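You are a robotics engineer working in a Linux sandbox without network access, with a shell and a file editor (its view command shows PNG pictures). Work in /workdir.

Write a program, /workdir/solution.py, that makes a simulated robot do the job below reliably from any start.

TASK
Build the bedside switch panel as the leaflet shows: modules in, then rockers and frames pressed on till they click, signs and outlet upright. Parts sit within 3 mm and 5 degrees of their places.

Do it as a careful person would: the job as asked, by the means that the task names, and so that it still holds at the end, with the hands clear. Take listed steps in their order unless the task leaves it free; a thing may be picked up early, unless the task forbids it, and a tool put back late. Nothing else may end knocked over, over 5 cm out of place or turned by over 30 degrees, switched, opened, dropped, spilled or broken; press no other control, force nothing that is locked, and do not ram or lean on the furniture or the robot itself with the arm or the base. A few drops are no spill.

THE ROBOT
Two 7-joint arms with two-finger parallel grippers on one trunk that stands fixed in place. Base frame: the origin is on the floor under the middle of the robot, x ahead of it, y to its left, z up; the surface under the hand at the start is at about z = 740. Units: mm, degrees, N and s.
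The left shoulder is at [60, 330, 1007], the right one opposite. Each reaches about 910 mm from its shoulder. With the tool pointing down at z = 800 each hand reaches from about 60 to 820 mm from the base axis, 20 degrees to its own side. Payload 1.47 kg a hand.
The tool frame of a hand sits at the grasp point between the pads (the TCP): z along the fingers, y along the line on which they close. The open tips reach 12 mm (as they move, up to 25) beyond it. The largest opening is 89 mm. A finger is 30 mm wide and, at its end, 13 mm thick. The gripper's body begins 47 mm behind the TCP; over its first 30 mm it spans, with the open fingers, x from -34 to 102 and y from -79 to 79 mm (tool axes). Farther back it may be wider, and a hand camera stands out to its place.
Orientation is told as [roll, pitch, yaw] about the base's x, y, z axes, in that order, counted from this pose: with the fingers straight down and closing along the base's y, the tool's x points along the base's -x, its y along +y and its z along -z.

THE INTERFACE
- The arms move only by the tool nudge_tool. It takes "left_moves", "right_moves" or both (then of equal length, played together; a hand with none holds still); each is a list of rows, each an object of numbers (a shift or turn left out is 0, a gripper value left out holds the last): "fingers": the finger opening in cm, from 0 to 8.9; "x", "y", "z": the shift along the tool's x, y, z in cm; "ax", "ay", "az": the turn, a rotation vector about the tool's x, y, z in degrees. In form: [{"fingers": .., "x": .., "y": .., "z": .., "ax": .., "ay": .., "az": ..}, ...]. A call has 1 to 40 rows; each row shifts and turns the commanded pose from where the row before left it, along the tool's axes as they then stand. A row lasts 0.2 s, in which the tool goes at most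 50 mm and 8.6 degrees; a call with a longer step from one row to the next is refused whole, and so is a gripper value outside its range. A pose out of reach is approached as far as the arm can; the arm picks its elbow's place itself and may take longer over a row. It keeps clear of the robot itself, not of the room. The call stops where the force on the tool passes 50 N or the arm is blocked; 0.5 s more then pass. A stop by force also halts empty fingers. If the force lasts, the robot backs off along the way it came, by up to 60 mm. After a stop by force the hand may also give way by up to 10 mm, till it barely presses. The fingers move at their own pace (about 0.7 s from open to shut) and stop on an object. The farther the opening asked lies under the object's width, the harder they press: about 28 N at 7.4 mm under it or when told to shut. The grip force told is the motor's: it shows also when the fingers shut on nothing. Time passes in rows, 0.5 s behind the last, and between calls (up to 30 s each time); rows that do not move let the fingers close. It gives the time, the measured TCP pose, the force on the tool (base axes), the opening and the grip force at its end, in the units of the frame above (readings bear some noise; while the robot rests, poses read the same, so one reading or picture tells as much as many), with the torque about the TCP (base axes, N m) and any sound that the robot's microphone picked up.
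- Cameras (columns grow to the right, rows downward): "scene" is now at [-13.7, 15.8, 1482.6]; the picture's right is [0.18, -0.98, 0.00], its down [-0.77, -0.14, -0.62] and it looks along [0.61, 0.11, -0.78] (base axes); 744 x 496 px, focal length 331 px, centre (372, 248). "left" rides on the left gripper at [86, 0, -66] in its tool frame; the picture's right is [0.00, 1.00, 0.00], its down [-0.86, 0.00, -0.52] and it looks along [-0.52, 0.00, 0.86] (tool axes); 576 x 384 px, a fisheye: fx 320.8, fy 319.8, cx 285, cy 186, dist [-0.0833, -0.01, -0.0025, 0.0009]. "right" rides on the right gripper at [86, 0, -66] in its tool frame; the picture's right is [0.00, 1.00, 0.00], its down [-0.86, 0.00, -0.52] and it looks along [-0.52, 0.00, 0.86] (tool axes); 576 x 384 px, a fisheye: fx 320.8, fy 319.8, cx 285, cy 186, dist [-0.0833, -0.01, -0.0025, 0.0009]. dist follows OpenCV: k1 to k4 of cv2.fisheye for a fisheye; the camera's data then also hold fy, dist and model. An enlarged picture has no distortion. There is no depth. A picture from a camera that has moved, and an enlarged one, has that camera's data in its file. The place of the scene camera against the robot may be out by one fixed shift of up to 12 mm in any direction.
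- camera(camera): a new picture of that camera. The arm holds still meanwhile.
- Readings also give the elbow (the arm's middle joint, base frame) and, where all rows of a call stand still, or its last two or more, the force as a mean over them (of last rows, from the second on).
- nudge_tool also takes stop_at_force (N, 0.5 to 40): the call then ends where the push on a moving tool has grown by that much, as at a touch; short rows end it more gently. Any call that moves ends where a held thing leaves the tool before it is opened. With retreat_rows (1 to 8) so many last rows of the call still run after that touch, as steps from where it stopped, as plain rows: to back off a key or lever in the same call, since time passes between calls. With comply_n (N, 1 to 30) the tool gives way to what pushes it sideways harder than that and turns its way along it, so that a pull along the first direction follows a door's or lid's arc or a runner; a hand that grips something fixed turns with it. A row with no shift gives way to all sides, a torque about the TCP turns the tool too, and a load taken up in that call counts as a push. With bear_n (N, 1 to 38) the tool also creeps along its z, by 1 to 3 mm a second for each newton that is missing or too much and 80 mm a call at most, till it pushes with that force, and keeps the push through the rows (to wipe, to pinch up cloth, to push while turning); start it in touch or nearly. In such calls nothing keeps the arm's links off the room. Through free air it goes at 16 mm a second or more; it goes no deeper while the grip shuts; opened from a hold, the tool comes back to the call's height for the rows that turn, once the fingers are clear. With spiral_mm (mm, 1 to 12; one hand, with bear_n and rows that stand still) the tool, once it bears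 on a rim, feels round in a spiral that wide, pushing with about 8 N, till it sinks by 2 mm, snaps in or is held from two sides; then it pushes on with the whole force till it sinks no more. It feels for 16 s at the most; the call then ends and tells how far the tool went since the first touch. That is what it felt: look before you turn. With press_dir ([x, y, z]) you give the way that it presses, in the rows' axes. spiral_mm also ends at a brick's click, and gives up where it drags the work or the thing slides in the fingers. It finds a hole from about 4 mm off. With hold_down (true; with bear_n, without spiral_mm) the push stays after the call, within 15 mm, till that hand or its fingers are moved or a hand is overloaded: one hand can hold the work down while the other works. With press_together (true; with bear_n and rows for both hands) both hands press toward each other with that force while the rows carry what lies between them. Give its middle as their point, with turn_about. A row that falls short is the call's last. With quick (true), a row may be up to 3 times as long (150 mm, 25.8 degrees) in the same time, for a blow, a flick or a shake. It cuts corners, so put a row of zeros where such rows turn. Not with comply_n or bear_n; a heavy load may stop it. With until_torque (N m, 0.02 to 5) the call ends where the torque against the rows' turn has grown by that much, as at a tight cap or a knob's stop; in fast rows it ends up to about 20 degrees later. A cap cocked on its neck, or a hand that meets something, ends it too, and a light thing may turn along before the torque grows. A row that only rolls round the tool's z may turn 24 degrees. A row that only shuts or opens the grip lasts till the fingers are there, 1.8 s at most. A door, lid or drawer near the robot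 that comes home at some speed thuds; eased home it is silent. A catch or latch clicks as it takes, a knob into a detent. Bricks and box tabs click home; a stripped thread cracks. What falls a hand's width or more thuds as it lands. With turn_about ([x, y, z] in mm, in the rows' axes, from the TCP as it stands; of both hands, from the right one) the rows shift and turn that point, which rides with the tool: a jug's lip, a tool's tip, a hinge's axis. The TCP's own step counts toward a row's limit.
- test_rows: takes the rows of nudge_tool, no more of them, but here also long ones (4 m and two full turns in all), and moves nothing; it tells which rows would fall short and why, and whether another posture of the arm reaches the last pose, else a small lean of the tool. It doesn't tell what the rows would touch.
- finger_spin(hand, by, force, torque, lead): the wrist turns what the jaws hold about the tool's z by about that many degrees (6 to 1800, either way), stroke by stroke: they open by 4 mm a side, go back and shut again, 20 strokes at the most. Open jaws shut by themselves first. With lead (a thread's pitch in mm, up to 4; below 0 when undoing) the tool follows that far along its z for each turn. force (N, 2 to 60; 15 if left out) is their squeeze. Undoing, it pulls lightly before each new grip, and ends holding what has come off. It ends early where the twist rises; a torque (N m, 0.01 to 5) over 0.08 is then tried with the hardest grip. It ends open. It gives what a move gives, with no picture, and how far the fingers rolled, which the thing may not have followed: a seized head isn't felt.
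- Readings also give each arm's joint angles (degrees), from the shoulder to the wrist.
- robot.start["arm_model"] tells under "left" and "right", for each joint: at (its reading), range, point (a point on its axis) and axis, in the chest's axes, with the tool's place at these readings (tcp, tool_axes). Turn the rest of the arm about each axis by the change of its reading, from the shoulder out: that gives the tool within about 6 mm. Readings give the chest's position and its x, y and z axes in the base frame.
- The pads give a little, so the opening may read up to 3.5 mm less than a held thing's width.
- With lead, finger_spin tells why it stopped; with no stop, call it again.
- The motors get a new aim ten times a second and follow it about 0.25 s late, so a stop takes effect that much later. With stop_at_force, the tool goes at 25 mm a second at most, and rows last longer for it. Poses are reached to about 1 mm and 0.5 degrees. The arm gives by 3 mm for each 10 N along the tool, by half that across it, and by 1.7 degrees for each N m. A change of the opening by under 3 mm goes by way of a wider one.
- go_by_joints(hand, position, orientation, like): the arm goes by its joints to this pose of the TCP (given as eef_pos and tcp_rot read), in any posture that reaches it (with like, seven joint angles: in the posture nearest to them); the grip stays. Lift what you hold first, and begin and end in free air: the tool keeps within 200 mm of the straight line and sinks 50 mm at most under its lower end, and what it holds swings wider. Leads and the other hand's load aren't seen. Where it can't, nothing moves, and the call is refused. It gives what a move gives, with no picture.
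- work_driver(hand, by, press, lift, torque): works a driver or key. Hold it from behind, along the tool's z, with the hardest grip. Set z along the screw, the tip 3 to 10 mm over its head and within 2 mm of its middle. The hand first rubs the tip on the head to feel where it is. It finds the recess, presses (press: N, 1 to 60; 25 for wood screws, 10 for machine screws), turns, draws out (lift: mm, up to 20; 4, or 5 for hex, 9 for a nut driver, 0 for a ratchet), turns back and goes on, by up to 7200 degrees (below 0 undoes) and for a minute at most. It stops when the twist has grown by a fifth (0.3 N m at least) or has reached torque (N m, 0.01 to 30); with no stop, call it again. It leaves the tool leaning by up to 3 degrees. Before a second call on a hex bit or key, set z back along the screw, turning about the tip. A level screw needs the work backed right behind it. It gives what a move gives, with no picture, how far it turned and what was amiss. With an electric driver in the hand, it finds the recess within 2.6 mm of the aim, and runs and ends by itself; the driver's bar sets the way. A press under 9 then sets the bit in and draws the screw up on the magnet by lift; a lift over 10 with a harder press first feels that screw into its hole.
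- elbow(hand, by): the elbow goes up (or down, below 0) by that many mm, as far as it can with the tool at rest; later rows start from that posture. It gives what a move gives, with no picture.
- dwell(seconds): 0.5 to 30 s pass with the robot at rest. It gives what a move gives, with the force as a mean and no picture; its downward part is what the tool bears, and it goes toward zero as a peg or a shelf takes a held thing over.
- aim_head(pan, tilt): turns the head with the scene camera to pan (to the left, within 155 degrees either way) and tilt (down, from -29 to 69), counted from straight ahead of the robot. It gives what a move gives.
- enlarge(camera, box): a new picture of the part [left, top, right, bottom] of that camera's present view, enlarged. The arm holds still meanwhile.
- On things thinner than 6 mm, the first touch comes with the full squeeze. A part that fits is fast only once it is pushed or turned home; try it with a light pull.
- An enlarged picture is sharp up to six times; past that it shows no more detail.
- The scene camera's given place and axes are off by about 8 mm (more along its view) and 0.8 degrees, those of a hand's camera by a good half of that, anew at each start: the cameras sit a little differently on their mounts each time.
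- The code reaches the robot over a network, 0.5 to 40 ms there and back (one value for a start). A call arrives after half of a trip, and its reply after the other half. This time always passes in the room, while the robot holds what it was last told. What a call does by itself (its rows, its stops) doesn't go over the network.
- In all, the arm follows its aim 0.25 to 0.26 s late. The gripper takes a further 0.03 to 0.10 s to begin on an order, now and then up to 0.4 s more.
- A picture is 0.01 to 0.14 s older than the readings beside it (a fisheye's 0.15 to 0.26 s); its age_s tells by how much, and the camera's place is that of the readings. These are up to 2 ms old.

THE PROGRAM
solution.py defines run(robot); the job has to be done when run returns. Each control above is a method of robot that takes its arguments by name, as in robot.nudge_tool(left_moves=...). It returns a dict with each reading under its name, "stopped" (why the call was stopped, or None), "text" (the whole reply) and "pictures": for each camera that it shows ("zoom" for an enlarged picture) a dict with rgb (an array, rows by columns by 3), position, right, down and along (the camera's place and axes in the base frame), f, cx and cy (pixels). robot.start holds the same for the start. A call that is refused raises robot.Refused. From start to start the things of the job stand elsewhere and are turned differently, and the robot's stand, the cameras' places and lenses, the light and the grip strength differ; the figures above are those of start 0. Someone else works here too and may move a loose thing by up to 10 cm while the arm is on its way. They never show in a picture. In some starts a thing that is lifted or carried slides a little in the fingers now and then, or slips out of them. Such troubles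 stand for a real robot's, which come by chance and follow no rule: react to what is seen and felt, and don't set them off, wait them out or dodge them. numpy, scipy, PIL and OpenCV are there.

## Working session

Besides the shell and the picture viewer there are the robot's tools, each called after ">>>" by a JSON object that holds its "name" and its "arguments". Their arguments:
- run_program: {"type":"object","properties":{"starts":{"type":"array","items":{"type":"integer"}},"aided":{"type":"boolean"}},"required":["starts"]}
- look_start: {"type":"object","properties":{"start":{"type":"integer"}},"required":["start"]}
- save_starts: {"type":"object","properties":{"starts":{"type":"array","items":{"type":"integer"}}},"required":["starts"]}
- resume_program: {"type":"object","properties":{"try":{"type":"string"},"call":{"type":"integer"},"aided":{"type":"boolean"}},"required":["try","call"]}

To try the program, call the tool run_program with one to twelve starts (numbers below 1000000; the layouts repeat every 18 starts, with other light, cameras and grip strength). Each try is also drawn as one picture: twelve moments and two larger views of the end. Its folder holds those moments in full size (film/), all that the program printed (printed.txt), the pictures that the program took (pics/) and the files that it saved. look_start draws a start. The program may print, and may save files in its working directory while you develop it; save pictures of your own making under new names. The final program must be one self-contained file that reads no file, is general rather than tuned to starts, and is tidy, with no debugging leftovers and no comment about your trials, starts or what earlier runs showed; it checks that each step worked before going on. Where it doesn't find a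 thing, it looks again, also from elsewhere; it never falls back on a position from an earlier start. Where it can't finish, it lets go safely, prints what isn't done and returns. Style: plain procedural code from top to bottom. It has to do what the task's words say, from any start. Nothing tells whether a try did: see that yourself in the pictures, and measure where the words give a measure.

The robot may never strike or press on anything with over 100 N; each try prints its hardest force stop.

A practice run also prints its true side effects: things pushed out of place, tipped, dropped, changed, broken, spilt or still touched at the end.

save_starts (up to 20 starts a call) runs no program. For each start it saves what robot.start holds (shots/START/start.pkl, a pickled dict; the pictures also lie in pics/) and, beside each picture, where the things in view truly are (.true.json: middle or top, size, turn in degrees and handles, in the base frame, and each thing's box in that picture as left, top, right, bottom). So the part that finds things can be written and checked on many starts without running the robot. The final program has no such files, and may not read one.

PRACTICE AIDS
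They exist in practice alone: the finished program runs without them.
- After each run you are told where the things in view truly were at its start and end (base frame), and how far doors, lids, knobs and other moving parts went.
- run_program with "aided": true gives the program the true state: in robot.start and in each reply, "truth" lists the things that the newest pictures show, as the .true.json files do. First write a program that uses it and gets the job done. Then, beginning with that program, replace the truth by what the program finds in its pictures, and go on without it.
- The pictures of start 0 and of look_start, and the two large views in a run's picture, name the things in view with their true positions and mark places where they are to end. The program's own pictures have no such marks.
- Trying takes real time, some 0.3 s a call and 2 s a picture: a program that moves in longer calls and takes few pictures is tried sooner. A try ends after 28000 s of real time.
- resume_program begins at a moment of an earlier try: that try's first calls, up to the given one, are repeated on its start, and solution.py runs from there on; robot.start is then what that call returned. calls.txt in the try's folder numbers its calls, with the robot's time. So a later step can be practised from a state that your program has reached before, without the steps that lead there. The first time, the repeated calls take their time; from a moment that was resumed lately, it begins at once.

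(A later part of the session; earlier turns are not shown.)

```bash
cd /workdir; cat src/04*.py
```

```text
# ---------------------------------------------------------------- finding things in pictures

EDGE_WAYS = 8
COLOURS = {"red": (5, 1.0), "orange": (36, 1.2), "yellow": (54, 1.4), "green": (132, 0.68), "blue": (208, 0.95),
           "purple": (276, 0.6)}


def ramp(values, zero, one):
    return np.clip((values - zero) / (one - zero), 0, 1)


def paint_maps(view, close=False):
    """For each paint, how much each pixel looks like it, from 0 to 1.

    From close by the edges tell enough, and the paints are judged mildly, for the hand's shade and for glare."""
    image = np.nan_to_num(view.image - view.white.astype(np.float32))
    red, green, blue = np.moveaxis(cv2.GaussianBlur(image, (0, 0), 0.8), 2, 0)
    warmth, tint = red - blue, green - (red + blue) / 2
    hue, depth = np.degrees(np.arctan2(1.732 * (green - blue), 2 * red - green - blue)), np.hypot(0.866 * warmth, tint)
    above_ground = green - cv2.blur(green, (31, 31))
    plain = ramp(np.abs(tint), 0.11, 0.05)
    maps = {"grey": plain * ramp(warmth, -0.14, -0.07) * ramp(warmth, 0.12, 0.05),
            "white": plain * ramp(np.abs(warmth), 0.17, 0.08) * ramp(above_ground, -0.5, 0),
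            "cream": ramp(above_ground, 0.05, 0.2) * ramp(depth, 0.35, 0.2), "dark": ramp(above_ground, -0.1, -0.4)}
    if close:
        pale = ramp(np.abs(tint), 0.16, 0.08) * ramp(warmth, -0.35, -0.2) * ramp(warmth, 0.5, 0.3)
        maps["grey"] = maps["white"] = pale
    glare = 0.8 * ramp(np.nan_to_num(view.image).min(2), 5.35, 5.5)
    for paint, (own_hue, own_depth) in COLOURS.items():
        tolerance = ((24, 9) if close else (14, 7)) if own_hue < 60 else (35, 20)
        enough = ramp(depth, 0.08, 0.25) if close else ramp(depth / own_depth, 0.35, 0.6)
        maps[paint] = np.maximum(enough * ramp(np.abs(wrapped(hue - own_hue)), *tolerance), glare * close)
    return maps


def evidence(view, close=False):
    """Layers that tell for each pixel how much it speaks for an edge of each way, and for each paint.

    The edges of a backdrop, and lines longer than any part, count for little."""
    image = cv2.GaussianBlur(view.image, (0, 0), 0.6)
    known = cv2.erode(np.isfinite(image[..., 0]).astype(np.uint8), np.ones((3, 3)))
    for place, blocks in view.screens:
        known[silhouette(view, place, np.asarray(blocks) + [[-0.7], [0.7]])] = 0
    dx, dy = (np.nan_to_num(cv2.Sobel(image, -1, k, 1 - k)) / 8 for k in (1, 0))
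    crests = cv2.Canny(*(np.int16(d * 4000) for d in (dx, dy)), 20, 40, L2gradient=True) > 0
    xx, yy, xy = (dx * dx).sum(2), (dy * dy).sum(2), (dx * dy).sum(2)
    way = np.arctan2(2 * xy, xx - yy) / (2 * np.pi) * EDGE_WAYS + EDGE_WAYS / 2
    strength = crests * ramp(np.sqrt(xx + yy), 0.008, 0.05)
    rulings = cv2.HoughLinesP(cv2.dilate(np.uint8(strength > 0.8), np.ones((3, 3))), 1, np.pi / 720, 120,
                              minLineLength=105 * MAP_SCALE, maxLineGap=2)
    explained = list(rulings.reshape(-1, 2, 2)) if close and rulings is not None else []
    behind, plainness = np.zeros((0, 3)), np.zeros(0)
    for place, thing in view.backdrops:
        shown = in_sight(view, thing, place, thing.points)
        behind = moved(place, thing.points[shown])
        plainness = np.nan_to_num(sample(cv2.dilate(strength, np.ones((3, 3))), project(view, behind)[None])[0])
        ends = project(view, behind[:, None] + (thing.ways[shown] @ place[:3, :3].T)[:, None] * [[-2], [2]])
        explained += list(np.round(ends.clip(-1e4, 1e4)).astype(np.int32))
    explained = cv2.polylines(np.zeros_like(known), explained, False, 1, 3)
    strength = np.where(explained, np.minimum(strength, 0.35), strength)
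    lines = [strength * ramp(np.abs((way - k + EDGE_WAYS / 2) % EDGE_WAYS - EDGE_WAYS / 2), 1.4, 0.7)
             for k in range(EDGE_WAYS)]
    clutter = np.minimum(cv2.GaussianBlur(strength, (0, 0), 1.0) * 2.5, 1)
    maps = paint_maps(view, close)
    paints = [2 * maps[paint] - 1 - clutter * (paint in ("grey", "white")) for paint in PAINTS]
    sharp, soft = ([np.minimum(cv2.GaussianBlur(line, (0, 0), blur) * 2.6 * blur, 1) - 0.4 for line in lines]
                   for blur in (1.1, 2.2))
    sharp, soft = (np.array(layers + paints, np.float32) * known for layers in (sharp, soft))
    return Record(view=view, sharp=sharp, soft=np.ascontiguousarray(soft[:, ::2, ::2]), known=known,
                  behind=behind, plainness=plainness)


def silhouette(view, at, blocks):
    mask = np.zeros(view.image.shape[:2], np.uint8)
    for one in blocks:
        outline = np.clip(project(view, moved(at, corners(one))), -1e4, 1e4)
        cv2.fillConvexPoly(mask, cv2.convexHull(np.round(outline * 8).astype(np.int32)), 1, shift=3)
    return mask > 0


def probes(view, thing, poses):
    """For each pose: the pixel, the evidence layer and the weight of each of a thing's sample points."""
    axes, places = poses[:, :3, :3], poses[:, None, :3, 3]
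    eyes = (view.eye[:3, 3] - places) @ axes
    points = np.concatenate([thing.points, thing.spots])
    pixels = project(view, points @ axes.transpose(0, 2, 1) + places)
    along = project(view, (thing.points + thing.ways) @ axes.transpose(0, 2, 1) + places)
    along -= pixels[:, :len(thing.points)]
    ways = np.round(np.arctan2(along[..., 1], along[..., 0]) / np.pi * EDGE_WAYS).astype(int) % EDGE_WAYS
    layers = np.hstack([ways, np.tile(thing.paints + EDGE_WAYS, (len(poses), 1))])
    sights = eyes / length(eyes)[..., None]
    weights = np.hstack([thing.shares * np.sqrt(1 - (sights[:, 0] @ thing.ways.T) ** 2),
                         0.06 * np.abs(sights[:, 0] @ thing.facings.T)])
    return pixels, layers, weights * ~hidden(points, eyes[:, 0], thing.blocks)


def worth(maps, thing, at):
    """How much the picture speaks for a thing at a pose, and which share that is of the most it could.

    Edges of the backdrop that show where the thing would cover them speak against it."""
    (pixels,), (layers,), (weights,) = probes(maps.view, thing, at[None])
    columns, rows = np.clip(np.round(pixels).astype(int), 0, np.array(maps.known.shape[::-1]) - 1).T
    back = inverse(at)
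    covered = hidden(moved(back, maps.behind), moved(back, maps.view.eye[:3, 3]), thing.hull + [[1.5], [-1.5]])
    total = weights @ maps.sharp[layers, rows, columns] - max(4 * (maps.plainness - 0.35) @ covered, 0)
    most = weights * np.where(layers < EDGE_WAYS, 0.6, 1)
    return total, total / max(most @ maps.known[rows, columns], 0.4 * most.sum())


def sweep(maps, thing, poses, reach):
    """Slides each pose about within reach and gives them at their best places, the best first."""
    steps = round(reach * MAP_SCALE / 2)
    windows = sliding_window_view(maps.soft, (2 * steps + 1,) * 2, (1, 2))
    results = []
    for at, pixels, layers, weights in zip(poses, *probes(maps.view, thing, np.array(poses))):
        columns, rows = np.round(pixels / 2).astype(int).T - steps
        use = (weights > 0) & (rows >= 0) & (columns >= 0) & (rows < windows.shape[1]) & (columns < windows.shape[2])
        totals = np.tensordot(weights[use].astype(np.float32), windows[layers[use], rows[use], columns[use]], 1)
        row, column = np.unravel_index(totals.argmax(), totals.shape)
        results.append((totals.max(), shifted(at, np.array([column - steps, steps - row, 0]) * 2 / MAP_SCALE)))
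    return sorted(results, key=lambda result: -result[0])


def levelled(at, height):
    return pose((at[0, 3], at[1, 3], height), turn(Z * bearing(at[:3, 0])))


def rough_panel(view):
    """Where the panel is in a view: a red plate but for its bays and its label."""
    scale = 0.25
    above = from_above(view, np.array([520, 60, PANEL_TOP]), (520, 720), 4 * scale)
    redness = ramp(np.nan_to_num(above.image[..., 0] - above.image[..., 1]), 0.25, 0.5)
    redness = cv2.resize(redness, None, fx=0.25, fy=0.25, interpolation=cv2.INTER_AREA)
    layers = [(PANEL_BODY, 1), (LABEL, -3)] + [(block(60, 76, 0, 0, x), -1.2) for x in BAYS]
    best = []
    for yaw in range(0, 360, 4):
        pattern = np.zeros((111, 111), np.float32)
        for one, value in layers:
            outline = (corners(one) @ turn(Z * yaw).T @ DOWNWARD)[:, :2] * scale + 55
            cv2.fillConvexPoly(pattern, cv2.convexHull(np.round(outline * 8).astype(np.int32)), value, shift=3)
        _, score, _, spot = cv2.minMaxLoc(cv2.matchTemplate(redness, pattern, cv2.TM_CCORR))
        best.append((score, yaw, spot))
    score, yaw, spot = max(best)
    return pose(on_level(above, (np.array(spot) + 55.375) * 4, PANEL_TOP), turn(Z * yaw)), score


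def find_leaflet(view, mat):
    """The pose of the leaflet, which leans back behind the mat."""
    guess = mat @ pose((0, 240, -8))
    maps = evidence(from_above(view, guess[:3, 3], (330, 400)))
    poses = [guess @ pose(axes=turn(Z * yaw) @ turn(X * LEAFLET_LEAN)) for yaw in range(-20, 21)]
    standing, found = pose(axes=turn(X * -LEAFLET_LEAN)), []
    for _, at in sweep(maps, LEAFLET_FOOT, poses, 100)[:5]:
        for _ in range(2):
            at = fit(LEAFLET, at, [view], (12, 8, 5, 3, 2), (12, 12, 1, 0.5, 0.2, 2), standing)
        found.append((agreement(view, LEAFLET, at, 2.5), at))
    return max(found, key=lambda one: one[0])[1]


def inside(at, body, points, margin=0.0):
    """Which points lie over a level block that is grown by a margin."""
    local = moved(inverse(at), points)[..., :2]
    return ((local > body[0, :2] - margin) & (local < body[1, :2] + margin)).all(-1)


def ground(job, points, margin=0.0):
    return np.select([inside(job.panel, PANEL_BODY, points, margin), inside(job.mat, MAT_BODY, points, margin)],
                     [PANEL_TOP, MAT_TOP], TABLE_TOP)


def lowest(thing, at):
    return moved(at, thing.corners)[:, 2].min()


def lean(thing, at):
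    """How far a thing is from resting on level ground by itself."""
    return min(angle_between(at[2, :3], up) for up in thing.rests)


def usual_tips(thing, fallen):
    """The ways in which a part mostly rests: upright, leaning, on a side and, after a fall, on an end or its face."""
    leans = [Y * angle for angle in (-38, -19, 19, 38)] + [X * angle for angle in (-17, 17)]
    if thing.family == "frame":
        return [Z * 0, X * 10, X * -10, Y * 10, Y * -10]
    if thing.family == "rocker":
        return [Z * 0, Y * 180, Y * 90, Y * -90] + leans + [X * 90, X * -90, X * 45, X * -45] * fallen
    others = [Y * 87, Y * -87, X * 80, X * -80, Y * 165, Y * -165, Y * 50, Y * -50, X * 45, X * -45]
    if thing.family == "outlet":
        return [Z * 0] + leans[1:3] + leans[4:] + others * fallen
    return [Z * 0, Y * 87, Y * 72] + leans[1:3] + leans[4:] + others[2::2] * fallen


def all_tips(thing, count=100):
    """Tips at even steps that bring every side of a part up; a module's ends look alike, and a frame stays flat."""
    heights = np.linspace(1, -1, count)
    around = np.arange(count) * math.pi * (3 - math.sqrt(5))
    ups = np.c_[np.c_[np.cos(around), np.sin(around)] * np.sqrt(1 - heights ** 2)[:, None], heights]
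    ups = np.concatenate([ups[ups[:, 1] >= 0] if thing.family == "module" else ups, thing.rests])
    return [turn_between(up, Z) for up in ups if thing.family != "frame" or up[2] > 0.6]


def attitudes(thing, tips):
    """Each tip, turned in steps about the vertical till the part looks the same again."""
    def yaws(tip):
        if thing.family == "frame":
            return range(0, 180, 6)
        return range(0, 180 if thing.family == "module" and length(tip) < 20 else 360, 10)

    return [turn(Z * yaw) @ turn(tip) for tip in tips for yaw in yaws(tip)]


def likely_poses(maps, thing, spot, reach, fallen, count):
    """The best few poses of a part within reach of a spot. One that fell is tried in every attitude where it may be."""
    def swept(middle, tips, reach):
        return sweep(maps, thing, [pose(middle - axes @ thing.middle, axes) for axes in attitudes(thing, tips)], reach)

    ranked = swept(spot, usual_tips(thing, fallen), reach)
    result = distinct([at for _, at in ranked[:60]], count, 30, 18)
    if fallen:
        for place in distinct([pose(moved(at, thing.middle)) for _, at in ranked], 1 + reach // 30, 25, 360):
            result += distinct([at for _, at in swept(place[:3, 3], all_tips(thing), 16)[:60]], count, 10, 14)
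    return result


def lowered(view, thing, at, level):
    """A pose slid along the line of sight till the thing's lowest corner is at a level."""
    sight = moved(at, thing.middle) - view.eye[:3, 3]
    return shifted(at, sight * (level - lowest(thing, at)) / sight[2])


def built(job):
    return [(job.panel, PANEL_WALLS)] + seated(job)


def perches(job, view, thing, at):
    """The levels at which a part that is seen in a pose may rest: on the ground about it, or on the backdrop."""
    levels = list(np.unique(ground(job, moved(at, thing.middle) + 35 * (2 * CORNERS - 1))))
    if view.backdrops:
        heights = PANEL_TOP + np.arange(30.5, -22, -2)
        meets = gaps(np.array([lowered(view, thing, at, height) for height in heights]), thing.hull, built(job)) < -2
        levels += [heights[meets.argmax()] + 3] if meets.any() else []
    return levels


def strangeness(job, view, thing, at, level):
    """A toll on poses in which a part would float, lean on nothing or reach into what it rests on."""
    points = moved(at, np.concatenate([thing.points, thing.corners]))
    middle = moved(at, thing.middle)
    sunk = (np.minimum(ground(job, points, -3), MAT_TOP) - points[:, 2]).max()
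    gap = gaps(at[None], thing.hull, built(job))[0]
    floats = ground(job, middle, 4) < level and (gap > 3 or not view.backdrops)
    free = np.ptp(ground(job, points, 6)) == 0 and level == MAT_TOP
    leaning = ramp(lean(thing, at), 4, 8) * (0.25 if free else 0.04)
    return min(0.04 * max(sunk - 2.5, 0) + 0.15 * max(-gap - 3, 0) + 0.3 * floats + leaning, 0.8)


def bedded(view, thing, at, level, flat):
    """A close fit, made good by what is known: the part rests on the ground, perhaps flat."""
    start, tip = (levelled(at, at[2, 3]), 0.1) if flat else (at, 10)
    return fit(thing, lowered(view, thing, start, level), [view], (3, 2, 1.2, 0.8), (8, 8, 8, tip, tip, 10),
               pose(thing.middle, start[:3, :3].T), (level, 0.3))


def locate(job, kinds, view, spot, reach, guesses=(), fallen=False):
    """The part of one of these kinds that best explains the view about a spot."""
    def judged(kind, at, level):
        total, quality = worth(maps, SHAPES[kind], at)
        toll = strangeness(job, view, SHAPES[kind], at, level)
        return Record(kind=kind, at=at, level=level, worth=total - abs(total) * toll,
                      quality=quality * min(1.3 - toll, 1), agreement=agreement(view, SHAPES[kind], at, 0.8))

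    def fitted(kind, start, level):
        thing = SHAPES[kind]
        tip = 10 if close or np.abs(start[2, :3]).max() < 0.996 or level == TABLE_TOP else 2
        return judged(kind, fit(thing, lowered(view, thing, start, level), [view], radii, (8, 8, 8, tip, tip, 10),
                                pose(thing.middle, start[:3, :3].T), (level, depth)), level)

    close = length(spot - view.eye[:3, 3]) < 270
    maps = evidence(from_above(view, spot, reach + 95), close)
    radii, depth = ((4, 3, 2, 1.2, 0.8), 4.0 if view.backdrops else 2.0) if close else ((3, 2, 1.5), 0.3)
    fits = [fitted(kind, start, level) for kind in kinds
            for start in [*guesses, *likely_poses(maps, SHAPES[kind], spot, reach, fallen, 5 + 2 * close)]
            for level in perches(job, view, SHAPES[kind], start)]
    best = max(fits, key=lambda found: found.worth)
    if close and best.agreement < 0.9:
        middle = moved(best.at, SHAPES[best.kind].middle)
        fits += [fitted(best.kind, pose(middle, turn(way * 9)) @ pose(-middle) @ best.at, best.level)
                 for way in (Z * 0, X, -X, Y, -Y, X + Y, X - Y, Y - X, -X - Y)]
        best = max(fits, key=lambda found: found.worth)
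    thing, tilt = SHAPES[best.kind], angle_between(best.at[:3, 2], Z)
    level = min((TABLE_TOP, MAT_TOP, PANEL_TOP), key=lambda one: abs(one - lowest(thing, best.at)))
    if close and best.agreement > 0.6 and abs(lowest(thing, best.at) - level) < 4:
        for flat in (True, False) if tilt < 16 else (False,):
            other = judged(best.kind, bedded(view, thing, best.at, level, flat), level)
            if other.agreement > best.agreement - 0.08 and (other.worth > 0.93 * best.worth or tilt < 6 or not flat):
                best.at = other.at
                break
    return best


def blobs(mask, core, ring=None):
    """How well a round patch about each pixel is filled, less how well a ring around it is (radii in mm)."""
    distance = np.hypot(*np.mgrid[-60:61:2, -60:61:2])
    kernel = np.zeros_like(distance)
    for radii, sign in ((core, 1), (ring, -1)):
        if radii:
            patch = (distance >= radii[0]) & (distance <= radii[1])
            kernel += sign * patch / patch.sum()
    return cv2.filter2D(mask, -1, kernel)


def strike_off(kinds, kind):
    """Takes a kind off a list, or else another of its family, since the part may have been mistaken."""
    like = [one for one in kinds if SHAPES[one].family == SHAPES[kind].family]
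    if like:
        kinds.remove(kind if kind in like else like[0])


def survey(job, view, missing, fallen=False):
    """Looks for parts of the missing kinds on the table; the view's screens cover all that is known.

    Gives the parts that it found, and those that it is in doubt about."""
    middle = job.mat[:3, 3] + Z * 10
    above = from_above(view, middle, (330, 590))
    maps = paint_maps(above)
    bright = ramp(np.nan_to_num(above.image[..., 1] - view.white[1], nan=-1), 0.06, 0.17)
    maps["white"] *= bright
    maps["grey"] *= (1 - bright) * ramp(np.nan_to_num(above.image[..., 1] - view.white[1], nan=-2), -1, -0.6)
    crests = cv2.Canny(np.uint8(np.nan_to_num(above.image - 3).clip(0, 2.55) * 100), 20, 50)
    busy = ramp(cv2.blur(crests / np.float32(255), (67, 67)) * MAP_SCALE, 0.03, 0.06)
    small = redrawn(above, DOWNWARD, above.f / 3, (above.centre - 1) / 3, np.array(bright.shape[::-1]) // 3)
    maps = {paint: cv2.resize(one * busy, small.image.shape[1::-1], interpolation=cv2.INTER_AREA)
            for paint, one in maps.items()}
    rounds = [(["frame"], "white", (33, 43), (0, 22)), (["outlet"], "white", (0, 24), (48, 56))]
    rounds += [([paint + " rocker"], paint, (0, 10), (32, 40)) for paint in COLOURS]
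    rounds += [(["wide module", "narrow module"], "grey", (0, 14), (40, 48))]
    rounds += [([paint + " rocker" for paint in COLOURS], "white", (0, 9), (32, 40))]
    missing, found, doubts = list(missing), [], []
    free = silhouette(small, job.mat, [TABLE_AREA + Z * 10]) & ~silhouette(small, job.leaflet, [LEAFLET_BODY])
    for kinds, paint, core, ring in rounds:
        tried = np.zeros(free.shape, np.uint8)
        failures = 0
        while failures < 5 and set(kinds) & set(missing):
            for place, blocks in view.screens:
                free &= ~silhouette(small, place, blocks)
            promise = blobs(maps[paint] * free, core, ring) * free * (tried == 0)
            _, top, _, pixel = cv2.minMaxLoc(promise)
            if top < 0.08:
                break
            spot = on_level(small, pixel, middle[2])
            wanted = [kind for kind in kinds if kind in missing or "module" in kind]
            part = locate(job, wanted, view, spot, 20, (), fallen)
            cv2.circle(tried, pixel, 12, 1, -1)
            TRACE.append((kinds, spot, top, part))  # DEBUG
            phantom = any(kind == part.kind and alike(at, part.at, 20, 360) for kind, at in job.phantoms)
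            enough = 0.27 if part.agreement > 0.78 else 0.34 if face_up(part) else 0.42
            if phantom or part.quality < enough:
                doubts += [] if phantom else [part]
                failures += 1
                continue
            strike_off(missing, part.kind)
            found.append(part)
            view.screens.append((part.at, SHAPES[part.kind].hull))
    return found, doubts


TRACE = []  # DEBUG
```

```bash
cd /workdir; cat src/05*.py src/06*.py
```

```text
# ---------------------------------------------------------------- the arms

SHOULDERS = {"left": np.array([60.0, 330, 1007]), "right": np.array([60.0, -330, 1007])}
SIDES = {"left": 1, "right": -1}
TOOL_DOWN = np.diag([-1.0, 1.0, -1.0])
WIDEST = 89.0
SQUEEZE = 7.5


def fingertip(opening):
    """How far the fingers reach beyond the TCP."""
    return float(np.interp(opening, (0, 20, 35, 50, 62, 75, 89), (24.5, 25.5, 24.8, 23, 20.7, 17.3, 12.3)))


def finger_blocks(narrow, wide):
    """The room that the fingers take at all openings between two."""
    end, middle, stroke = fingertip(narrow), (narrow + wide) / 4, (wide - narrow) / 2
    return np.array([one for side in (-1, 1) for one in (
        block(30, 13 + stroke, end - 42, end, 0, side * (middle + 6.5)),
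        block(40, 26 + stroke, -60, end - 38, 0, side * (middle + 19)))])


def call(job, control, **arguments):
    """Uses a control, keeps its readings, and listens: a catch snaps as it takes and pops as it lets go."""
    reply = getattr(job.robot, control)(**arguments)
    job.readings.update(reply)
    heard = str(reply.get("heard"))
    job.snaps += heard.count("snap") + heard.count("click")
    job.pops += heard.count("pop")
    return reply


def tool(job, hand):
    """The measured pose of a tool, corrected by what is known of that arm's error."""
    axes = Rotation.from_euler("xyz", job.readings[hand + "_tcp_rot"], degrees=True).as_matrix()
    return job.bias[hand] @ pose(job.readings[hand + "_eef_pos"], axes @ TOOL_DOWN)


def opening_of(job, hand):
    return job.readings[hand + "_opening"]


def posture(hand, at):
    """A tool's tip away from straight down, and its roll: at 0 its camera is on the side away from the shoulder."""
    tip = turn_between(-Z, at[:3, 2])
    return tip, wrapped(bearing(turn(-tip) @ at[:3, 0]) - bearing(at[:3, 3] - SHOULDERS[hand]))


def tool_pose(hand, place, roll, tip=(0, 0, 0)):
    return pose(place, turn(tip) @ turn(Z * (roll + bearing(place - SHOULDERS[hand]) + 180)) @ TOOL_DOWN)


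def between(hand, start, end, count):
    """Poses at even steps along a straight line; the wrist turns the way that keeps it off its stops."""
    (first_tip, first_roll), (last_tip, last_roll) = posture(hand, start), posture(hand, end)
    return [tool_pose(hand, start[:3, 3] + share * (end - start)[:3, 3], first_roll + share * (last_roll - first_roll),
                      first_tip + share * (last_tip - first_tip)) for share in np.linspace(0, 1, count + 1)]


def path(hand, start, end, step):
    """The poses after the start along a straight line, at steps short enough for rows."""
    count = max(1, math.ceil(length((end - start)[:3, 3]) / step))
    while True:
        poses = between(hand, start, end, count)
        largest = max(length(turn_vector(inverse(one) @ other)) for one, other in zip(poses, poses[1:]))
        if largest <= 8.4:
            return poses[1:]
        count = math.ceil(count * largest / 8.3)


def rows_along(poses):
    steps = [inverse(one) @ other for one, other in zip(poses, poses[1:])]
    return [dict(zip(("x", "y", "z", "ax", "ay", "az"), np.r_[step[:3, 3] / 10, turn_vector(step)].tolist()))
            for step in steps]


def glide(job, hand, *targets, step=45.0, opening=None, **options):
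    """Takes a tool along straight lines through the targets. Gives the reply of the last call."""
    poses = [job.aim[hand]]
    for target in targets:
        poses += path(hand, poses[-1], target, step)
    rows = rows_along(poses)
    if opening is not None:
        rows[0]["fingers"] = min(opening, WIDEST) / 10
    for first in range(0, len(rows), 40):
        reply = call(job, "nudge_tool", **{hand + "_moves": rows[first:first + 40]}, **options)
        if reply["stopped"] or "out of reach" in reply["text"]:
            job.aim[hand] = tool(job, hand)
            return reply
    job.aim[hand] = targets[-1]
    return reply


def go_by_joints(job, hand, target, like=None):
    """Goes to a pose in the posture nearest to a given one, else with the elbow up. Gives the reply, or None."""
    own, side = inverse(job.bias[hand]) @ target, SIDES[hand]
    angles = Rotation.from_matrix(own[:3, :3] @ TOOL_DOWN).as_euler("xyz", degrees=True)
    elbow_up = [-side * bearing(target[:3, 3] - SHOULDERS[hand]), 0, 0, 130, 0, 30, side * posture(hand, target)[1]]
    try:
        reply = call(job, "go_by_joints", hand=hand, position=own[:3, 3].tolist(), orientation=angles.tolist(),
                     like=like or elbow_up)
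    except job.robot.Refused:
        return None
    job.aim[hand] = tool(job, hand) if reply["stopped"] else target
    return reply


def swing(job, hand, target):
    """Crosses free air by the joints, in stages short enough to keep near the straight line."""
    start = job.aim[hand]
    count = math.ceil(max(length((target - start)[:3, 3]) / 230, angle_between(start[:3, 2], target[:3, 2]) / 25, 1))
    for stop in between(hand, start, target, count)[1:]:
        if (go_by_joints(job, hand, stop) or glide(job, hand, stop))["stopped"]:
            return


def settle(job, hand, target, within):
    """The last few millimetres to a pose in free air; by its joints the arm gets there more exactly."""
    aim = target
    for _ in range(4):
        if not go_by_joints(job, hand, aim, job.readings[hand + "_joint angles"]):
            glide(job, hand, aim, step=5)
        miss = (tool(job, hand) - target)[:3, 3] * (X + Y)
        if length(miss) < within:
            return
        aim = shifted(aim, -0.8 * np.clip(miss, -1.5, 1.5))


def set_fingers(job, hand, opening):
    call(job, "nudge_tool", **{hand + "_moves": [{"fingers": min(opening, WIDEST) / 10}]})


def bear(job, hand, force, rows=3, **options):
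    """Pushes along the fingers with a force."""
    reply = call(job, "nudge_tool", **{hand + "_moves": [{}] * rows}, bear_n=force, **options)
    job.aim[hand] = tool(job, hand)
    return reply


def rest_pose(hand):
    return pose((200, 620 * SIDES[hand], 1060), turn(Z * -110 * SIDES[hand]) @ TOOL_DOWN)


# ---------------------------------------------------------------- looking

HAND_CAMERA = pose((86, 0, -66), np.array([[0, -0.856, -0.517], [1, 0, 0], [0, -0.517, 0.856]]))
GRIPPER_BODY = block(60, 110, -60, -47)
WORKPLACE = np.array([[170, -480, 740], [170, 560, 740], [880, -560, 740], [880, 660, 740], [1000, 0, 1030]])
MAT_SHADE = 0.45


def hand_view(job, hand, spot, span=280):
    """An enlarged view from a hand, so many of its camera's pixels wide, as near about a spot as can be."""
    call(job, "dwell", seconds=0.5)
    camera = job.robot.start["pictures"][hand]
    ray = moved(inverse(tool(job, hand) @ HAND_CAMERA), spot)
    angle = math.radians(angle_between(ray, Z))
    radius = camera["f"] * angle * (1 + camera["dist"][0] * angle ** 2)
    middle = ray[:2] / (length(ray[:2]) + 1e-9) * radius + [camera["cx"], camera["cy"]]
    corner = np.clip(middle - span / 2, 0, np.array(camera["rgb"].shape[1::-1]) - span).astype(int)
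    view = view_of(call(job, "enlarge", camera=hand, box=np.r_[corner, corner + span].tolist())["pictures"]["zoom"])
    view.eye, view.white = job.bias[hand] @ view.eye @ job.mount[hand], job.white[hand]
    opening = opening_of(job, hand) + 3
    view.screens = [(tool(job, hand), np.array([*finger_blocks(opening, opening), GRIPPER_BODY]))]
    return view


def head_view(job):
    """A sharp view of the table, put together from enlarged tiles."""
    whole = view_of(call(job, "camera", camera="scene")["pictures"]["scene"])
    size = np.array(whole.image.shape[1::-1])
    scope = project(whole, WORKPLACE)
    low, high, tile = np.maximum(scope.min(0), 0), np.minimum(scope.max(0), size), size * whole.f / 1300
    lefts, tops = (np.linspace(low[k], high[k] - tile[k], math.ceil((high[k] - low[k]) / tile[k])) for k in (0, 1))
    boxes = [[int(left), int(top), int(left + tile[0]), int(top + tile[1])] for top in tops for left in lefts]
    tiles = [view_of(call(job, "enlarge", camera="scene", box=box)["pictures"]["zoom"]) for box in boxes]
    view = stitched(whole, tiles)
    view.eye, view.white = view.eye @ job.mount["scene"], job.white["scene"]
    return view


def rail_colour(view, panel):
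    """The colour of the panel's rails, which are a neutral grey."""
    points = np.array([(x + step, y, 0) for x in BAYS for step in range(-30, 31, 10) for y in (-32, 32)])
    points = points[in_sight(view, PANEL, panel, points)]
    return np.nanmedian(sample(view.image, project(view, moved(panel, points))[None])[0], 0)


def sight_panel(view, guess):
    """The panel's pose in a hand's view, from a guess that may be some centimetres off; and how well it agrees."""
    maps = evidence(from_above(view, guess[:3, 3], (170, 280)))
    fits = []
    for rise in (0, 7, -7, 14, -14, 21, -21, 28, -28):
        at = sweep(maps, PANEL, [guess @ pose(Z * rise, turn(Z * yaw)) for yaw in np.arange(-6, 6.1, 1.5)], 42)[0][1]
        for radii in ((6, 4, 3, 2), (1.5, 1, 0.7)):
            at = fit(PANEL, at, [view], radii, (6, 6, 10, 1, 1, 3))
        fits.append((at, agreement(view, PANEL, at, 1.0)))
        if fits[-1][1] > 0.9:
            break
    return max(fits, key=lambda one: one[1])


def calibrate(job, hand):
    """Finds from four views of the panel how a hand's camera sits. Gives the panel's pose as that arm reads it."""
    marks = corners(block(120, 90, 0, 0, -60 * SIDES[hand]))[::2]
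    guess, sightings, whites = job.panel, [], []
    for roll, tilt in ((90, 0), (0, 35), (0, -12), (-90, 0)):
        spot = moved(guess, marks.mean(0))
        camera = tool_pose(hand, spot, roll) @ pose(axes=turn(Y * tilt)) @ pose((0, 0, -110))
        swing(job, hand, camera)
        view = hand_view(job, hand, spot, 320)
        at, share = sight_panel(view, guess)
        if share > 0.7:
            guess = levelled(at, at[2, 3])
            sightings.append((view.eye, moved(inverse(view.eye) @ at, marks)))
            whites.append(rail_colour(view, at))
    if len(sightings) < 3:
        return None

    def misses(values):
        mount, panel = pose(values[:3], turn(values[3:6])), guess @ pose(values[6:9], turn(Z * values[9]))
        apart = [moved(eye @ mount, seen) - moved(panel, marks) for eye, seen in sightings]
        return np.r_[np.ravel(apart) / 1.4, values[:3] / (15, 15, 25), values[3:6] / 0.6]

    values = least_squares(misses, np.zeros(10)).x
    job.mount[hand] = job.mount[hand] @ pose(values[:3], turn(values[3:6]))
    job.white[hand] = np.median(whites, 0)
    return guess @ pose(values[6:9], turn(Z * values[9]))


def panel_from_afar(view):
    """The panel's pose in a view of the head, or None."""
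    at, score = rough_panel(view)
    for radii in ((8, 6, 4, 3), (2, 1.5, 1)):
        at = fit(PANEL, at, [view], radii, (10, 10, 12, 1, 1, 4))
    return at if score > 500 else None


def find_mat(view, panel):
    guess = panel @ pose((0, 82, MAT_TOP - PANEL_TOP))
    maps = evidence(from_above(view, guess[:3, 3], (330, 560)))
    at = sweep(maps, MAT, [guess @ pose(axes=turn(Z * yaw)) for yaw in np.arange(-12, 12.1, 0.5)], 110)[0][1]
    return fit(MAT, at, [view], (3, 2, 1.5), (4, 4, 0.01, 0.01, 0.01, 1))


def assembly(job):
    """The panel with what is in it, as a thing to look for; the parts have some play and count for less."""
    pieces = [(PANEL, np.zeros(3), 1)] + [(SHAPES[seat.kind], seat.at[:3, 3], 0.3) for seat in job.done]
    return Record(points=np.concatenate([one.points + place for one, place, _ in pieces]),
                  ways=np.concatenate([one.ways for one, _, _ in pieces]),
                  shares=np.concatenate([one.shares * weight for one, _, weight in pieces]),
                  blocks=np.concatenate([one.blocks + place for one, place, _ in pieces]))


def sight_seat(job, view, seat):
    """A seat's pose by a hand's view of the panel around it, or None if the panel is not there."""
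    thing, anchor = assembly(job), pose(seat.at[:3, 3] * X)
    best, most = None, 0.45
    for shift in ((0, 0), (4, 0), (-4, 0), (0, 4), (0, -4)):
        at = fit(thing, job.panel @ pose((*shift, 0)), [view], (4, 3, 2, 1.2, 0.8, 0.5), (4, 4, 2, 0.3, 0.3, 1), anchor)
        share = agreement(view, thing, at, 0.7)
        if share > most:
            best, most = at, share
        if most > 0.7:
            break
    job.note = most  # DEBUG
    if best is None:
        return None
    sight = moved(best, anchor[:3, 3]) - view.eye[:3, 3]
    place = shifted(best, sight * np.clip(PANEL_TOP - view.eye[2, 3] - sight[2], -1.5, 1.5) / sight[2]) @ seat.at
    place = levelled(place, place[2, 3])
    job.panel = levelled(place @ inverse(seat.at), PANEL_TOP)
    return place


def sight_held(view, thing, guess):
    """The pose of a part between the fingers, where it may have slid or lie the other way round; or None.

    One view tells depth poorly, so the part is taken to hang as low as guessed unless much speaks against it."""
    middle = pose(thing.middle)
    maps = evidence(from_above(view, moved(guess, thing.middle), 85), True)
    best, most = None, 0.2
    for spin, sunk in itertools.product((0, 180) if thing.family in ("rocker", "outlet") else (0,), (0, 3, 8)):
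        level = guess @ middle @ pose(Z * -sunk, turn(Z * spin))
        poses = [level @ pose(axes=turn(Y * tip) @ turn(Z * skew)) @ inverse(middle)
                 for tip in range(-30, 31, 10) for skew in (-5, 0, 5)]
        for start in [level @ inverse(middle)] + [at for _, at in sweep(maps, thing, poses, 14)[:2]]:
            at = fit(thing, start, [view], (3, 2, 1.2, 0.8, 0.5), (3, 1.5, 2 if sunk else 0.15, 1, 3, 2), middle)
            along, across, _ = np.abs(moved(inverse(guess) @ at, thing.middle))
            toll = angle_between(at[:3, 2], guess[:3, 2]) / 200 + 0.18 * ramp(along, 1, 4) + 0.12 * (sunk > 0)
            quality = worth(maps, thing, at)[1] - toll
            if quality > most + 0.02 and across < 3 and agreement(view, thing, at, 0.7) > 0.6:
                best, most = at, quality
    view.note = most  # DEBUG
    return best


def loose_things(job, but=None):
    return [(part.at, SHAPES[part.kind].hull) for part in job.loose if part is not but]


def known_things(job, but=None):
    return [(job.panel, [PANEL_BODY])] + seated(job) + loose_things(job, but)


def due_kinds(job):
    return [seat.kind for step in LEAFLET_STEPS for seat in step if not is_done(job, seat)]


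def missing_kinds(job):
    kinds, surplus = due_kinds(job), []
    for part in job.loose:
        if part.kind in kinds:
            kinds.remove(part.kind)
        else:
            surplus.append(part.kind)
    for kind in surplus:
        strike_off(kinds, kind)
    return kinds


def is_done(job, seat):
    return among(seat, job.done)


def look_alikes(job, part):
    """The kinds, of those still to be put in, for which a part may have been taken from afar or from behind."""
    family = SHAPES[part.kind].family
    return [kind for kind in SHAPES if kind in due_kinds(job) and kind != part.kind and SHAPES[kind].family == family]


def middle_of(part):
    return moved(part.at, SHAPES[part.kind].middle)


def face_up(part):
    return part.at[2, 2] > 0.7


def beyond_doubt(found):
    return found.quality > 0.35 and found.agreement > 0.82


def measure_neighbours(job, view, part):
    """Makes sure of the parts around one, as far as a close view shows them."""
    fingers, spot = view.screens, middle_of(part)
    for other in job.loose:
        pixel = project(view, middle_of(other))
        shown = length(middle_of(other) - spot) < 100 and 50 < pixel.min() and pixel.max() < 500
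        if shown and other is not part and not other.sure:
            view.screens = fingers + known_things(job, other)
            found = locate(job, [other.kind], view, middle_of(other), 10, [other.at])
            if beyond_doubt(found):
                other.at, other.sure = found.at, True
    view.screens = fingers


def inspect(job, hand, part):
    """The best fit for a part from close by: as and where it was seen, else in any attitude, else farther around."""
    def sought(kinds, middle, reach, any_attitude):
        view.screens, view.backdrops = fingers + known_things(job, part), []
        if middle[2] > PANEL_TOP - 10 and inside(job.panel, PANEL_BODY, middle, reach):
            view.screens = fingers + loose_things(job, part)
            panel = fit(assembly(job), job.panel, [view], (3, 2, 1.2, 0.8), (2, 2, 2, 0.2, 0.2, 0.5))
            view.backdrops = [(panel, assembly(job))]
        return locate(job, kinds, view, middle, reach, [part.at], any_attitude)

    spot, twins, fits = middle_of(part), look_alikes(job, part), []
    view = hand_view(job, hand, spot, 340 if part.fallen else 280)
    fingers = view.screens
    measure_neighbours(job, view, part)
    for any_attitude in () if part.fallen else (False, True):
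        fits.append(sought([part.kind] + (twins if any_attitude or face_up(part) else []), spot, 14, any_attitude))
        if beyond_doubt(fits[-1]):
            return fits[-1]
    for level in (MAT_TOP, PANEL_TOP) if inside(job.panel, PANEL_BODY, spot, 80) else (MAT_TOP,):
        fits.append(sought([part.kind], np.r_[spot[:2], level + SHAPES[part.kind].middle[2]], 80, True))
    return max(fits, key=lambda found: found.worth)


def loose_part(found):
    return Record(kind=found.kind, at=found.at, sure=False, fallen=False, failures=[])


def take_stock(job, view, fallen):
    """Adds the missing parts that a wide view shows to those that are known. Gives spots worth a closer look."""
    points = moved(job.mat, np.array(list(itertools.product(range(-370, 371, 20), range(-140, 141, 20), [0]))))
    shade = np.nanmedian(np.r_[sample(view.image, project(view, points)[None])[0, :, 1], view.white[1] - MAT_SHADE])
    view.white = view.white + shade + MAT_SHADE - view.white[1]
    view.screens += known_things(job)
    parts, doubts = survey(job, view, missing_kinds(job), fallen)
    job.loose += [loose_part(found) for found in parts]
    families = {SHAPES[kind].family for kind in missing_kinds(job)}
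    return [middle_of(found) for found in sorted(doubts, key=lambda found: -found.quality)
            if found.quality > 0.15 and SHAPES[found.kind].family in families]
```

```bash
cd /workdir; cat src/07*.py
```

```text
# ---------------------------------------------------------------- planning grips

PALM = np.array([block(72, 162, -77, -44), block(38, 40, -86, -44, 86), block(120, 112, -200, -85, -8),
                 block(130, 130, -310, -200)])
TABLE_BODY = block(4000, 4000, 0, TABLE_TOP)
TILTS = (-28, -14, 0, 14, 28, 42, 55)


def gaps(poses, blocks, things):
    """For each pose of the blocks, how far they keep from the things; below 0 they overlap."""
    result = np.full(len(poses), np.inf)
    middles, halves = blocks.mean(1), np.ptp(blocks, axis=1) / 2
    for at, others in things:
        others = np.asarray(others)
        relative = inverse(at) @ poses
        own = relative[:, :3, :3].transpose(0, 2, 1)
        crossed = np.cross(np.eye(3)[:, None], own[:, None]).reshape(-1, 9, 3) + 1e-7
        normals = np.concatenate([np.broadcast_to(np.eye(3), own.shape), own, crossed / length(crossed)[..., None]], 1)
        normals = normals.transpose(0, 2, 1)
        apart = ((middles @ own + relative[:, None, :3, 3]) @ normals)[:, :, None] - (others.mean(1) @ normals)[:, None]
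        spans = (halves @ np.abs(own @ normals))[:, :, None] + (np.ptp(others, axis=1) / 2 @ np.abs(normals))[:, None]
        result = np.minimum(result, (np.abs(apart) - spans).max(3).min((1, 2)))
    return result


def seated(job):
    return [(job.panel @ seat.at, SHAPES[seat.kind].hull) for seat in job.done]


def surroundings(job, part):
    """What a hand has to keep off while it handles a part, and spots on the mat with the room around them."""
    leaflet, mat = LEAFLET_BODY + [[-3, 0, 0], [3, 3, 3]], MAT_BODY + [[-2, -2, 0], [2, 2, 0]]
    scene = Record(things=loose_things(job, part) + job.blocked + [(job.leaflet, [leaflet])],
                   panel=[(job.panel, [PANEL_BODY])] + seated(job),
                   floors=[(np.eye(4), [TABLE_BODY]), (job.mat, [mat])], stands={})
    grid = moved(job.mat, np.array(list(itertools.product(range(-348, 349, 12), range(-120, 121, 12), [2]))))
    room = gaps(np.array([pose(spot) for spot in grid]), block(0, 0, 0, 0)[None], scene.things + scene.panel)
    chosen = []
    for k in np.argsort(length(grid - job.panel[:3, 3]) / 1000 - np.minimum(room, 60)):
        if room[k] > 18 and (length(grid[chosen] - grid[k]) > 35).all():
            chosen.append(k)
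    scene.spots, scene.room = grid[chosen], room[chosen]
    return scene


def clearance(scene, poses, width, opening, on_panel=False):
    """For each pose of a hand that closes on a width: how far it keeps from the things, and from the floors."""
    fingers = finger_blocks(width, opening)
    things = scene.things + ([] if on_panel else scene.panel)
    floors = scene.floors + (scene.panel if on_panel else [])
    middle, spread = poses[:, :3, 3].mean(0), np.ptp(poses[:, :2, 3], axis=0).max()

    def near(reach):
        return [(at, blocks) for at, blocks in things
                if length(at[:2, 3] - middle[:2]) < reach + spread + np.abs(blocks).max()]

    return (np.minimum(gaps(poses, fingers, near(110)), gaps(poses, PALM, near(230) + floors)),
            gaps(poses, fingers, floors))


def reach_left(hand, poses):
    """For each tool pose, how much farther the arm could stretch; below 0 it or its wrist cannot get there."""
    fingers, outward = poses[:, :3, 2], (poses[:, :3, 3] - SHOULDERS[hand]) * [1, 1, 0]
    distance = length(outward)
    outward = outward / distance[:, None]
    lean_out, lean_aside = (fingers * outward).sum(1), np.cross(outward, fingers)[:, 2]
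    back = fingers * lean_out[:, None] - outward
    wrist = poses[:, :3, 3] - 247 * fingers + 76 * back / length(back)[:, None] - SHOULDERS[hand]
    stretch = np.maximum(length(wrist), length(wrist + Z * 85))
    rolled = (poses[:, :3, 0] * outward).sum(1) < -0.85 * length(poses[:, :2, 0])
    awkward = rolled | (np.abs(lean_aside) > np.where(lean_out > 0.4, 0.35, 0.55)) | (lean_out < -0.55)
    return np.where(awkward, -1, np.minimum(643 - stretch, distance - 170 - 300 * np.maximum(lean_out, 0)))


def ease(job, hand, poses):
    """How comfortable tool poses are for an arm; minus infinity for those that it cannot take."""
    left = reach_left(hand, poses)
    for at in job.out_of_reach[hand]:
        left[(length((poses - at)[:, :2, 3]) < 25) & ((poses[:, :3, :3] * at[:3, :3]).sum((1, 2)) > 2.8)] = -1
    return np.where(left > 0, ramp(left, 0, 60) + 0.5 * (hand == job.hand), -np.inf)


def twist(job, hand, poses):
    """A toll on turning a hand far from how it stands."""
    return 0.4 * (1 - poses[:, :3, 0] @ job.aim[hand][:3, 0])


def on_panel(job, part):
    return bool(inside(job.panel, PANEL_BODY, middle_of(part)))


def straight_plans(job, scene, part, seat, margin):
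    """Ways to take a part by its ends, square, and carry it straight to its seat; the best first."""
    thing = SHAPES[part.kind]
    if angle_between(part.at[:3, 2], Z) > 20:
        return []
    handle = thing.handles[0][0]
    width = np.ptp(handle[:, 1])
    choices = np.array(list(itertools.product((0,) if seat.offset else (0, -3, 3), (1.4, 2.9), (0, 180))))
    grips = np.array([pose((seat.offset + shift, 0, handle[0, 2] + rise + fingertip(width)), turn(Z * roll) @ TOOL_DOWN)
                      for shift, rise, roll in choices])
    ends = job.panel @ seat.at @ grips
    found = []
    for spin, play in itertools.product((0, 180) if thing.family in ("module", "frame") else (0,), (12, 7)):
        at, opening = part.at @ pose(axes=turn(Z * spin)), min(width + play, WIDEST)
        beside, below = clearance(scene, at @ grips, width, opening, on_panel(job, part))
        merits = 2 * ramp(beside, 0, 5) + play / 10 - np.abs(choices[:, 0]) / 4 - choices[:, 1]
        for hand in SIDES:
            rolls = np.array([[posture(hand, one)[1] for one in poses] for poses in (at @ grips, ends)])
            totals = merits + ease(job, hand, at @ grips) + ease(job, hand, ends) - twist(job, hand, at @ grips)
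            totals -= np.abs(rolls[0] - rolls[1]) / 200 + ramp(np.abs(rolls).max(0), 115, 150)
            totals = np.where((beside > margin) & (below > 0.4), totals, -np.inf)
            best = totals.argmax()
            found.append(Record(merit=totals[best], hand=hand, grip=at @ grips[best], held=inverse(grips[best]),
                                width=width, opening=opening, slim=False, end=ends[best], rest=None))
    return best_first(found)


def best_first(plans):
    return sorted((plan for plan in plans if np.isfinite(plan.merit)), key=lambda plan: -plan.merit)


def upper_side(at):
    """The axis of a part, with its sign, that points up the most."""
    axis = np.abs(at[2, :3]).argmax()
    return np.eye(3)[axis] * np.sign(at[2, axis])


def holds(job, scene, part, margin):
    """Sets of like ways to take hold of a part: for each handle, side and tilt, the tool poses and their merits."""
    thing = SHAPES[part.kind]
    its_floor = [(pose(Z * (lowest(thing, part.at) - TABLE_TOP)), [TABLE_BODY])]
    sideways = (-4, 0, 4) if thing.family == "frame" else range(-14, 15, 2)
    shifts = np.array([(x, 0, z) for x in sideways for z in (-12, -8, -5, -3, -1.2, 3)])
    for (handle, axis), side, skew in itertools.product(thing.handles, (1, -1), (0,) if margin > 2 else (0, -12, 12)):
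        across, size = side * part.at[:3, axis], np.ptp(handle, axis=0)
        if abs(across[2]) > 0.68:
            continue
        ahead = np.cross(across, -Z) / length(across[:2])
        axes = np.array([ahead, across, np.cross(ahead, across)]).T
        upright = pose(moved(part.at, handle.mean(0)), axes @ turn(X * skew))
        counts = np.where(np.arange(3) == axis, 1, np.ceil(size)).astype(int)
        face = moved(part.at, handle[0] + (np.indices(counts).reshape(3, -1).T + 0.5) / counts * size)
        face -= across * size[axis] / 2 * np.sign(across @ upright[:3, 2])
        bottom = moved(inverse(upright), face)[:, 2].max() + 0.5
        width, opening = size[axis], min(size[axis] + 10, WIDEST)
        for tilt in TILTS:
            poses = np.tile(upright @ pose(axes=turn(Y * tilt)), (len(shifts), 1, 1))
            tips = moved(upright, shifts + Z * (bottom - 15 * abs(math.sin(math.radians(tilt)))))
            poses[:, :3, 3] = tips - poses[0, :3, 2] * fingertip(width)
            local = (face - tips[:, None]) @ poses[0, :3, :3]
            areas = ((np.abs(local[..., 0]) < 15) & (np.abs(local[..., 2] + 17) < 17)).mean(1) * size.prod() / width
            use = (areas > 30) & (np.maximum(*(reach_left(hand, poses) for hand in SIDES)) > 0)
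            if not use.any():
                continue
            poses, areas = poses[use], areas[use]
            beside, below = clearance(scene, poses, width, opening, on_panel(job, part))
            below = np.minimum(below, gaps(poses, finger_blocks(width, width), its_floor))
            merits = 3 * np.sqrt(ramp(areas, 20, 140)) + 2 * ramp(beside, 0, 6) + ramp(below, 0, 5)
            merits -= np.abs(shifts[use, 0]) / 30 + steepness(tilt) + abs(across[2]) + abs(skew) / 12
            merits -= opening - width < 6
            use = (beside > margin) & (below > 0.8)
            if use.any():
                yield Record(poses=poses[use], merits=merits[use], areas=areas[use], width=width, opening=opening)


def steepness(tilt):
    return max(tilt, -2 * tilt) ** 2 / 3000


def set_downs(thing, held, up):
    """Tilts of the tool at which a held part, when let go, settles with a side up; each with a toll."""
    toward = held[:3, :3] @ up
    if abs(toward[1]) > 0.3:
        return []
    exact = math.degrees(math.atan2(toward[0], -toward[2]))
    size = np.ptp(thing.corners, axis=0)
    tipping = math.degrees(math.atan2(np.abs(np.cross(held[1, :3], up)) @ size - 2.6, np.abs(up) @ size))
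    tilts = [(exact + share * tipping, 2 * abs(share)) for share in (0, -0.3, 0.3, -0.55, 0.55)]
    return [(tilt, toll + steepness(tilt)) for tilt, toll in tilts if TILTS[0] - 2 < tilt < TILTS[-1] + 2]


def hang(thing, helds, width, tilt):
    """For each hold, with the tool at a tilt: how far the part hangs under the TCP, and under the fingers."""
    tilted = pose(axes=TOOL_DOWN @ turn(Y * tilt))
    rows = (tilted @ helds)[..., 2, :]
    bottom = (rows[..., :3] @ thing.corners.T).min(-1) + rows[..., 3]
    return -bottom, moved(tilted, corners(finger_blocks(width, width)))[:, 2].min() - bottom


def regrips(job, scene, part, margin, shift):
    """Ways to take a part and set it down more nearly face up or, if a shift will do, just elsewhere; best first."""
    thing, now = SHAPES[part.kind], upper_side(part.at)
    ups = [up for up in np.concatenate([np.eye(3), -np.eye(3)]) if up @ Z > now @ Z or shift and up @ now > 0]
    found = []
    for hold in holds(job, scene, part, margin) if ups else ():
        helds = np.linalg.inv(hold.poses) @ part.at
        for up, hand in itertools.product(ups, SIDES):
            for tilt, toll in set_downs(thing, helds[0], up):
                free = hang(thing, helds, hold.width, tilt)[1]
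                merits = hold.merits + ramp(free, -2, 4) + ease(job, hand, hold.poses) - twist(job, hand, hold.poses)
                merits = np.where(free > -2, merits, -np.inf)
                best = merits.argmax()
                found.append(Record(merit=merits[best] - toll + 10 * (up @ Z), hand=hand, grip=hold.poses[best],
                                    held=helds[best], width=hold.width, opening=hold.opening,
                                    slim=hold.areas[best] < 60, tilt=tilt, up=up))
    return best_first(found)


def put_downs(job, scene, part, seat, plan):
    """The plan of a regrip, completed in turn by each place on the mat where it can end; the best first."""
    thing, hand, goal = SHAPES[part.kind], plan.hand, (job.panel @ seat.at)[:3, 3]
    rolls = np.arange(-135, 136, 15)
    if hand not in scene.stands:
        scene.stands[hand] = np.array([[tool_pose(hand, spot, roll) for roll in rolls] for spot in scene.spots])
    ends = scene.stands[hand] @ pose(axes=turn(Y * plan.tilt))
    ends[..., :3, 3] -= ends[..., :3, :3] @ moved(plan.held, thing.middle)
    under_tcp, under_fingers = hang(thing, plan.held, plan.width, plan.tilt)
    ends[..., 2, 3] = MAT_TOP + under_tcp - min(under_fingers, 0)
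    outward = {one: (scene.spots - SHOULDERS[one])[:, :2] for one in SIDES}
    merits = 2 * ramp(scene.room, 20, 60) - (length(scene.spots - part.at[:3, 3]) + length(scene.spots - goal)) / 400
    merits = merits[:, None] + ease(job, hand, ends.reshape(-1, 4, 4)).reshape(-1, len(rolls)) - np.abs(rolls) / 200
    if plan.up @ Z > 0:
        takers = [length(outward[one]) for one in SIDES if length((goal - SHOULDERS[one])[:2]) < 710]
        merits += 10 * ramp(np.min(takers or [length(outward[hand])], 0), 715, 670)[:, None]
    else:
        leaning = scene.stands[hand][:, len(rolls) // 2] @ pose(Z * -14, turn(Y * TILTS[-1])) @ pose(Z * -24)
        merits += 3 * (gaps(leaning, PALM, scene.things + scene.panel) > 3)[:, None]
        merits += 2 * ramp(length(outward[hand]), 640, 560)[:, None]
        hinges = (ends @ plan.held)[..., :2, 0 if plan.up @ Y else 1]
        merits -= 5 * np.abs((hinges * outward[hand][:, None]).sum(2)) / length(outward[hand])[:, None]
    order = [k for k in np.argsort(-merits.ravel())[:120] if np.isfinite(merits.flat[k])]
    if order:
        ends, merits = ends.reshape(-1, 4, 4)[order], merits.ravel()[order]
        room = np.minimum(clearance(scene, ends, plan.width, plan.opening)[0],
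                          gaps(ends @ plan.held, thing.hull, scene.things + scene.panel) - 3)
        for k in np.argsort(-merits - 2 * ramp(room, 4, 14)):
            if room[k] > 4:
                yield changed(plan, end=ends[k], rest=come_to_rest(thing, ends[k] @ plan.held, plan.up))


def come_to_rest(thing, at, up):
    """The pose in which a part ends that is let go on one edge and falls flat, with a side up."""
    points = moved(at, thing.corners)
    edge = points[points[:, 2].argmin()]
    rest = pose(edge, turn(turn_between(at[:3, :3] @ up, Z))) @ pose(-edge) @ at
    return shifted(rest, Z * (MAT_TOP - lowest(thing, rest)))


def detours(job, scene, part, seat, margin, shift):
    """Ways to take a part to a spot on the mat from where it can go on to its seat; the best first."""
    dead_ends = []
    for regrip in regrips(job, scene, part, margin, shift)[:40 if shift else 6]:
        fresh = (plan for plan in put_downs(job, scene, part, seat, regrip)
                 if not any(alike(plan.rest, other, 30, 40) for other in dead_ends))
        for plan in itertools.islice(fresh, 3):
            later = Record(kind=part.kind, at=plan.rest)
            if straight_plans(job, scene, later, seat, 2.5) or any(detours(job, scene, later, seat, 2.5, False)):
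                yield plan
                break
            dead_ends.append(plan.rest)
        if len(dead_ends) > (20 if shift else 3):
            return


def choose_plan(job, part, seat, only_aside=False):
    """The best next step for a part, with as much room around the fingers as can be had; None if there is none."""
    scene = surroundings(job, part)
    for margin in (2.5, 0.5, -1.5):
        straight = [] if only_aside else straight_plans(job, scene, part, seat, margin)
        for plan in itertools.chain(straight, detours(job, scene, part, seat, margin, True)):
            if sum(alike(plan.grip, grip, 8, 12) for grip in part.failures) < 2:
                return plan
    return None
```

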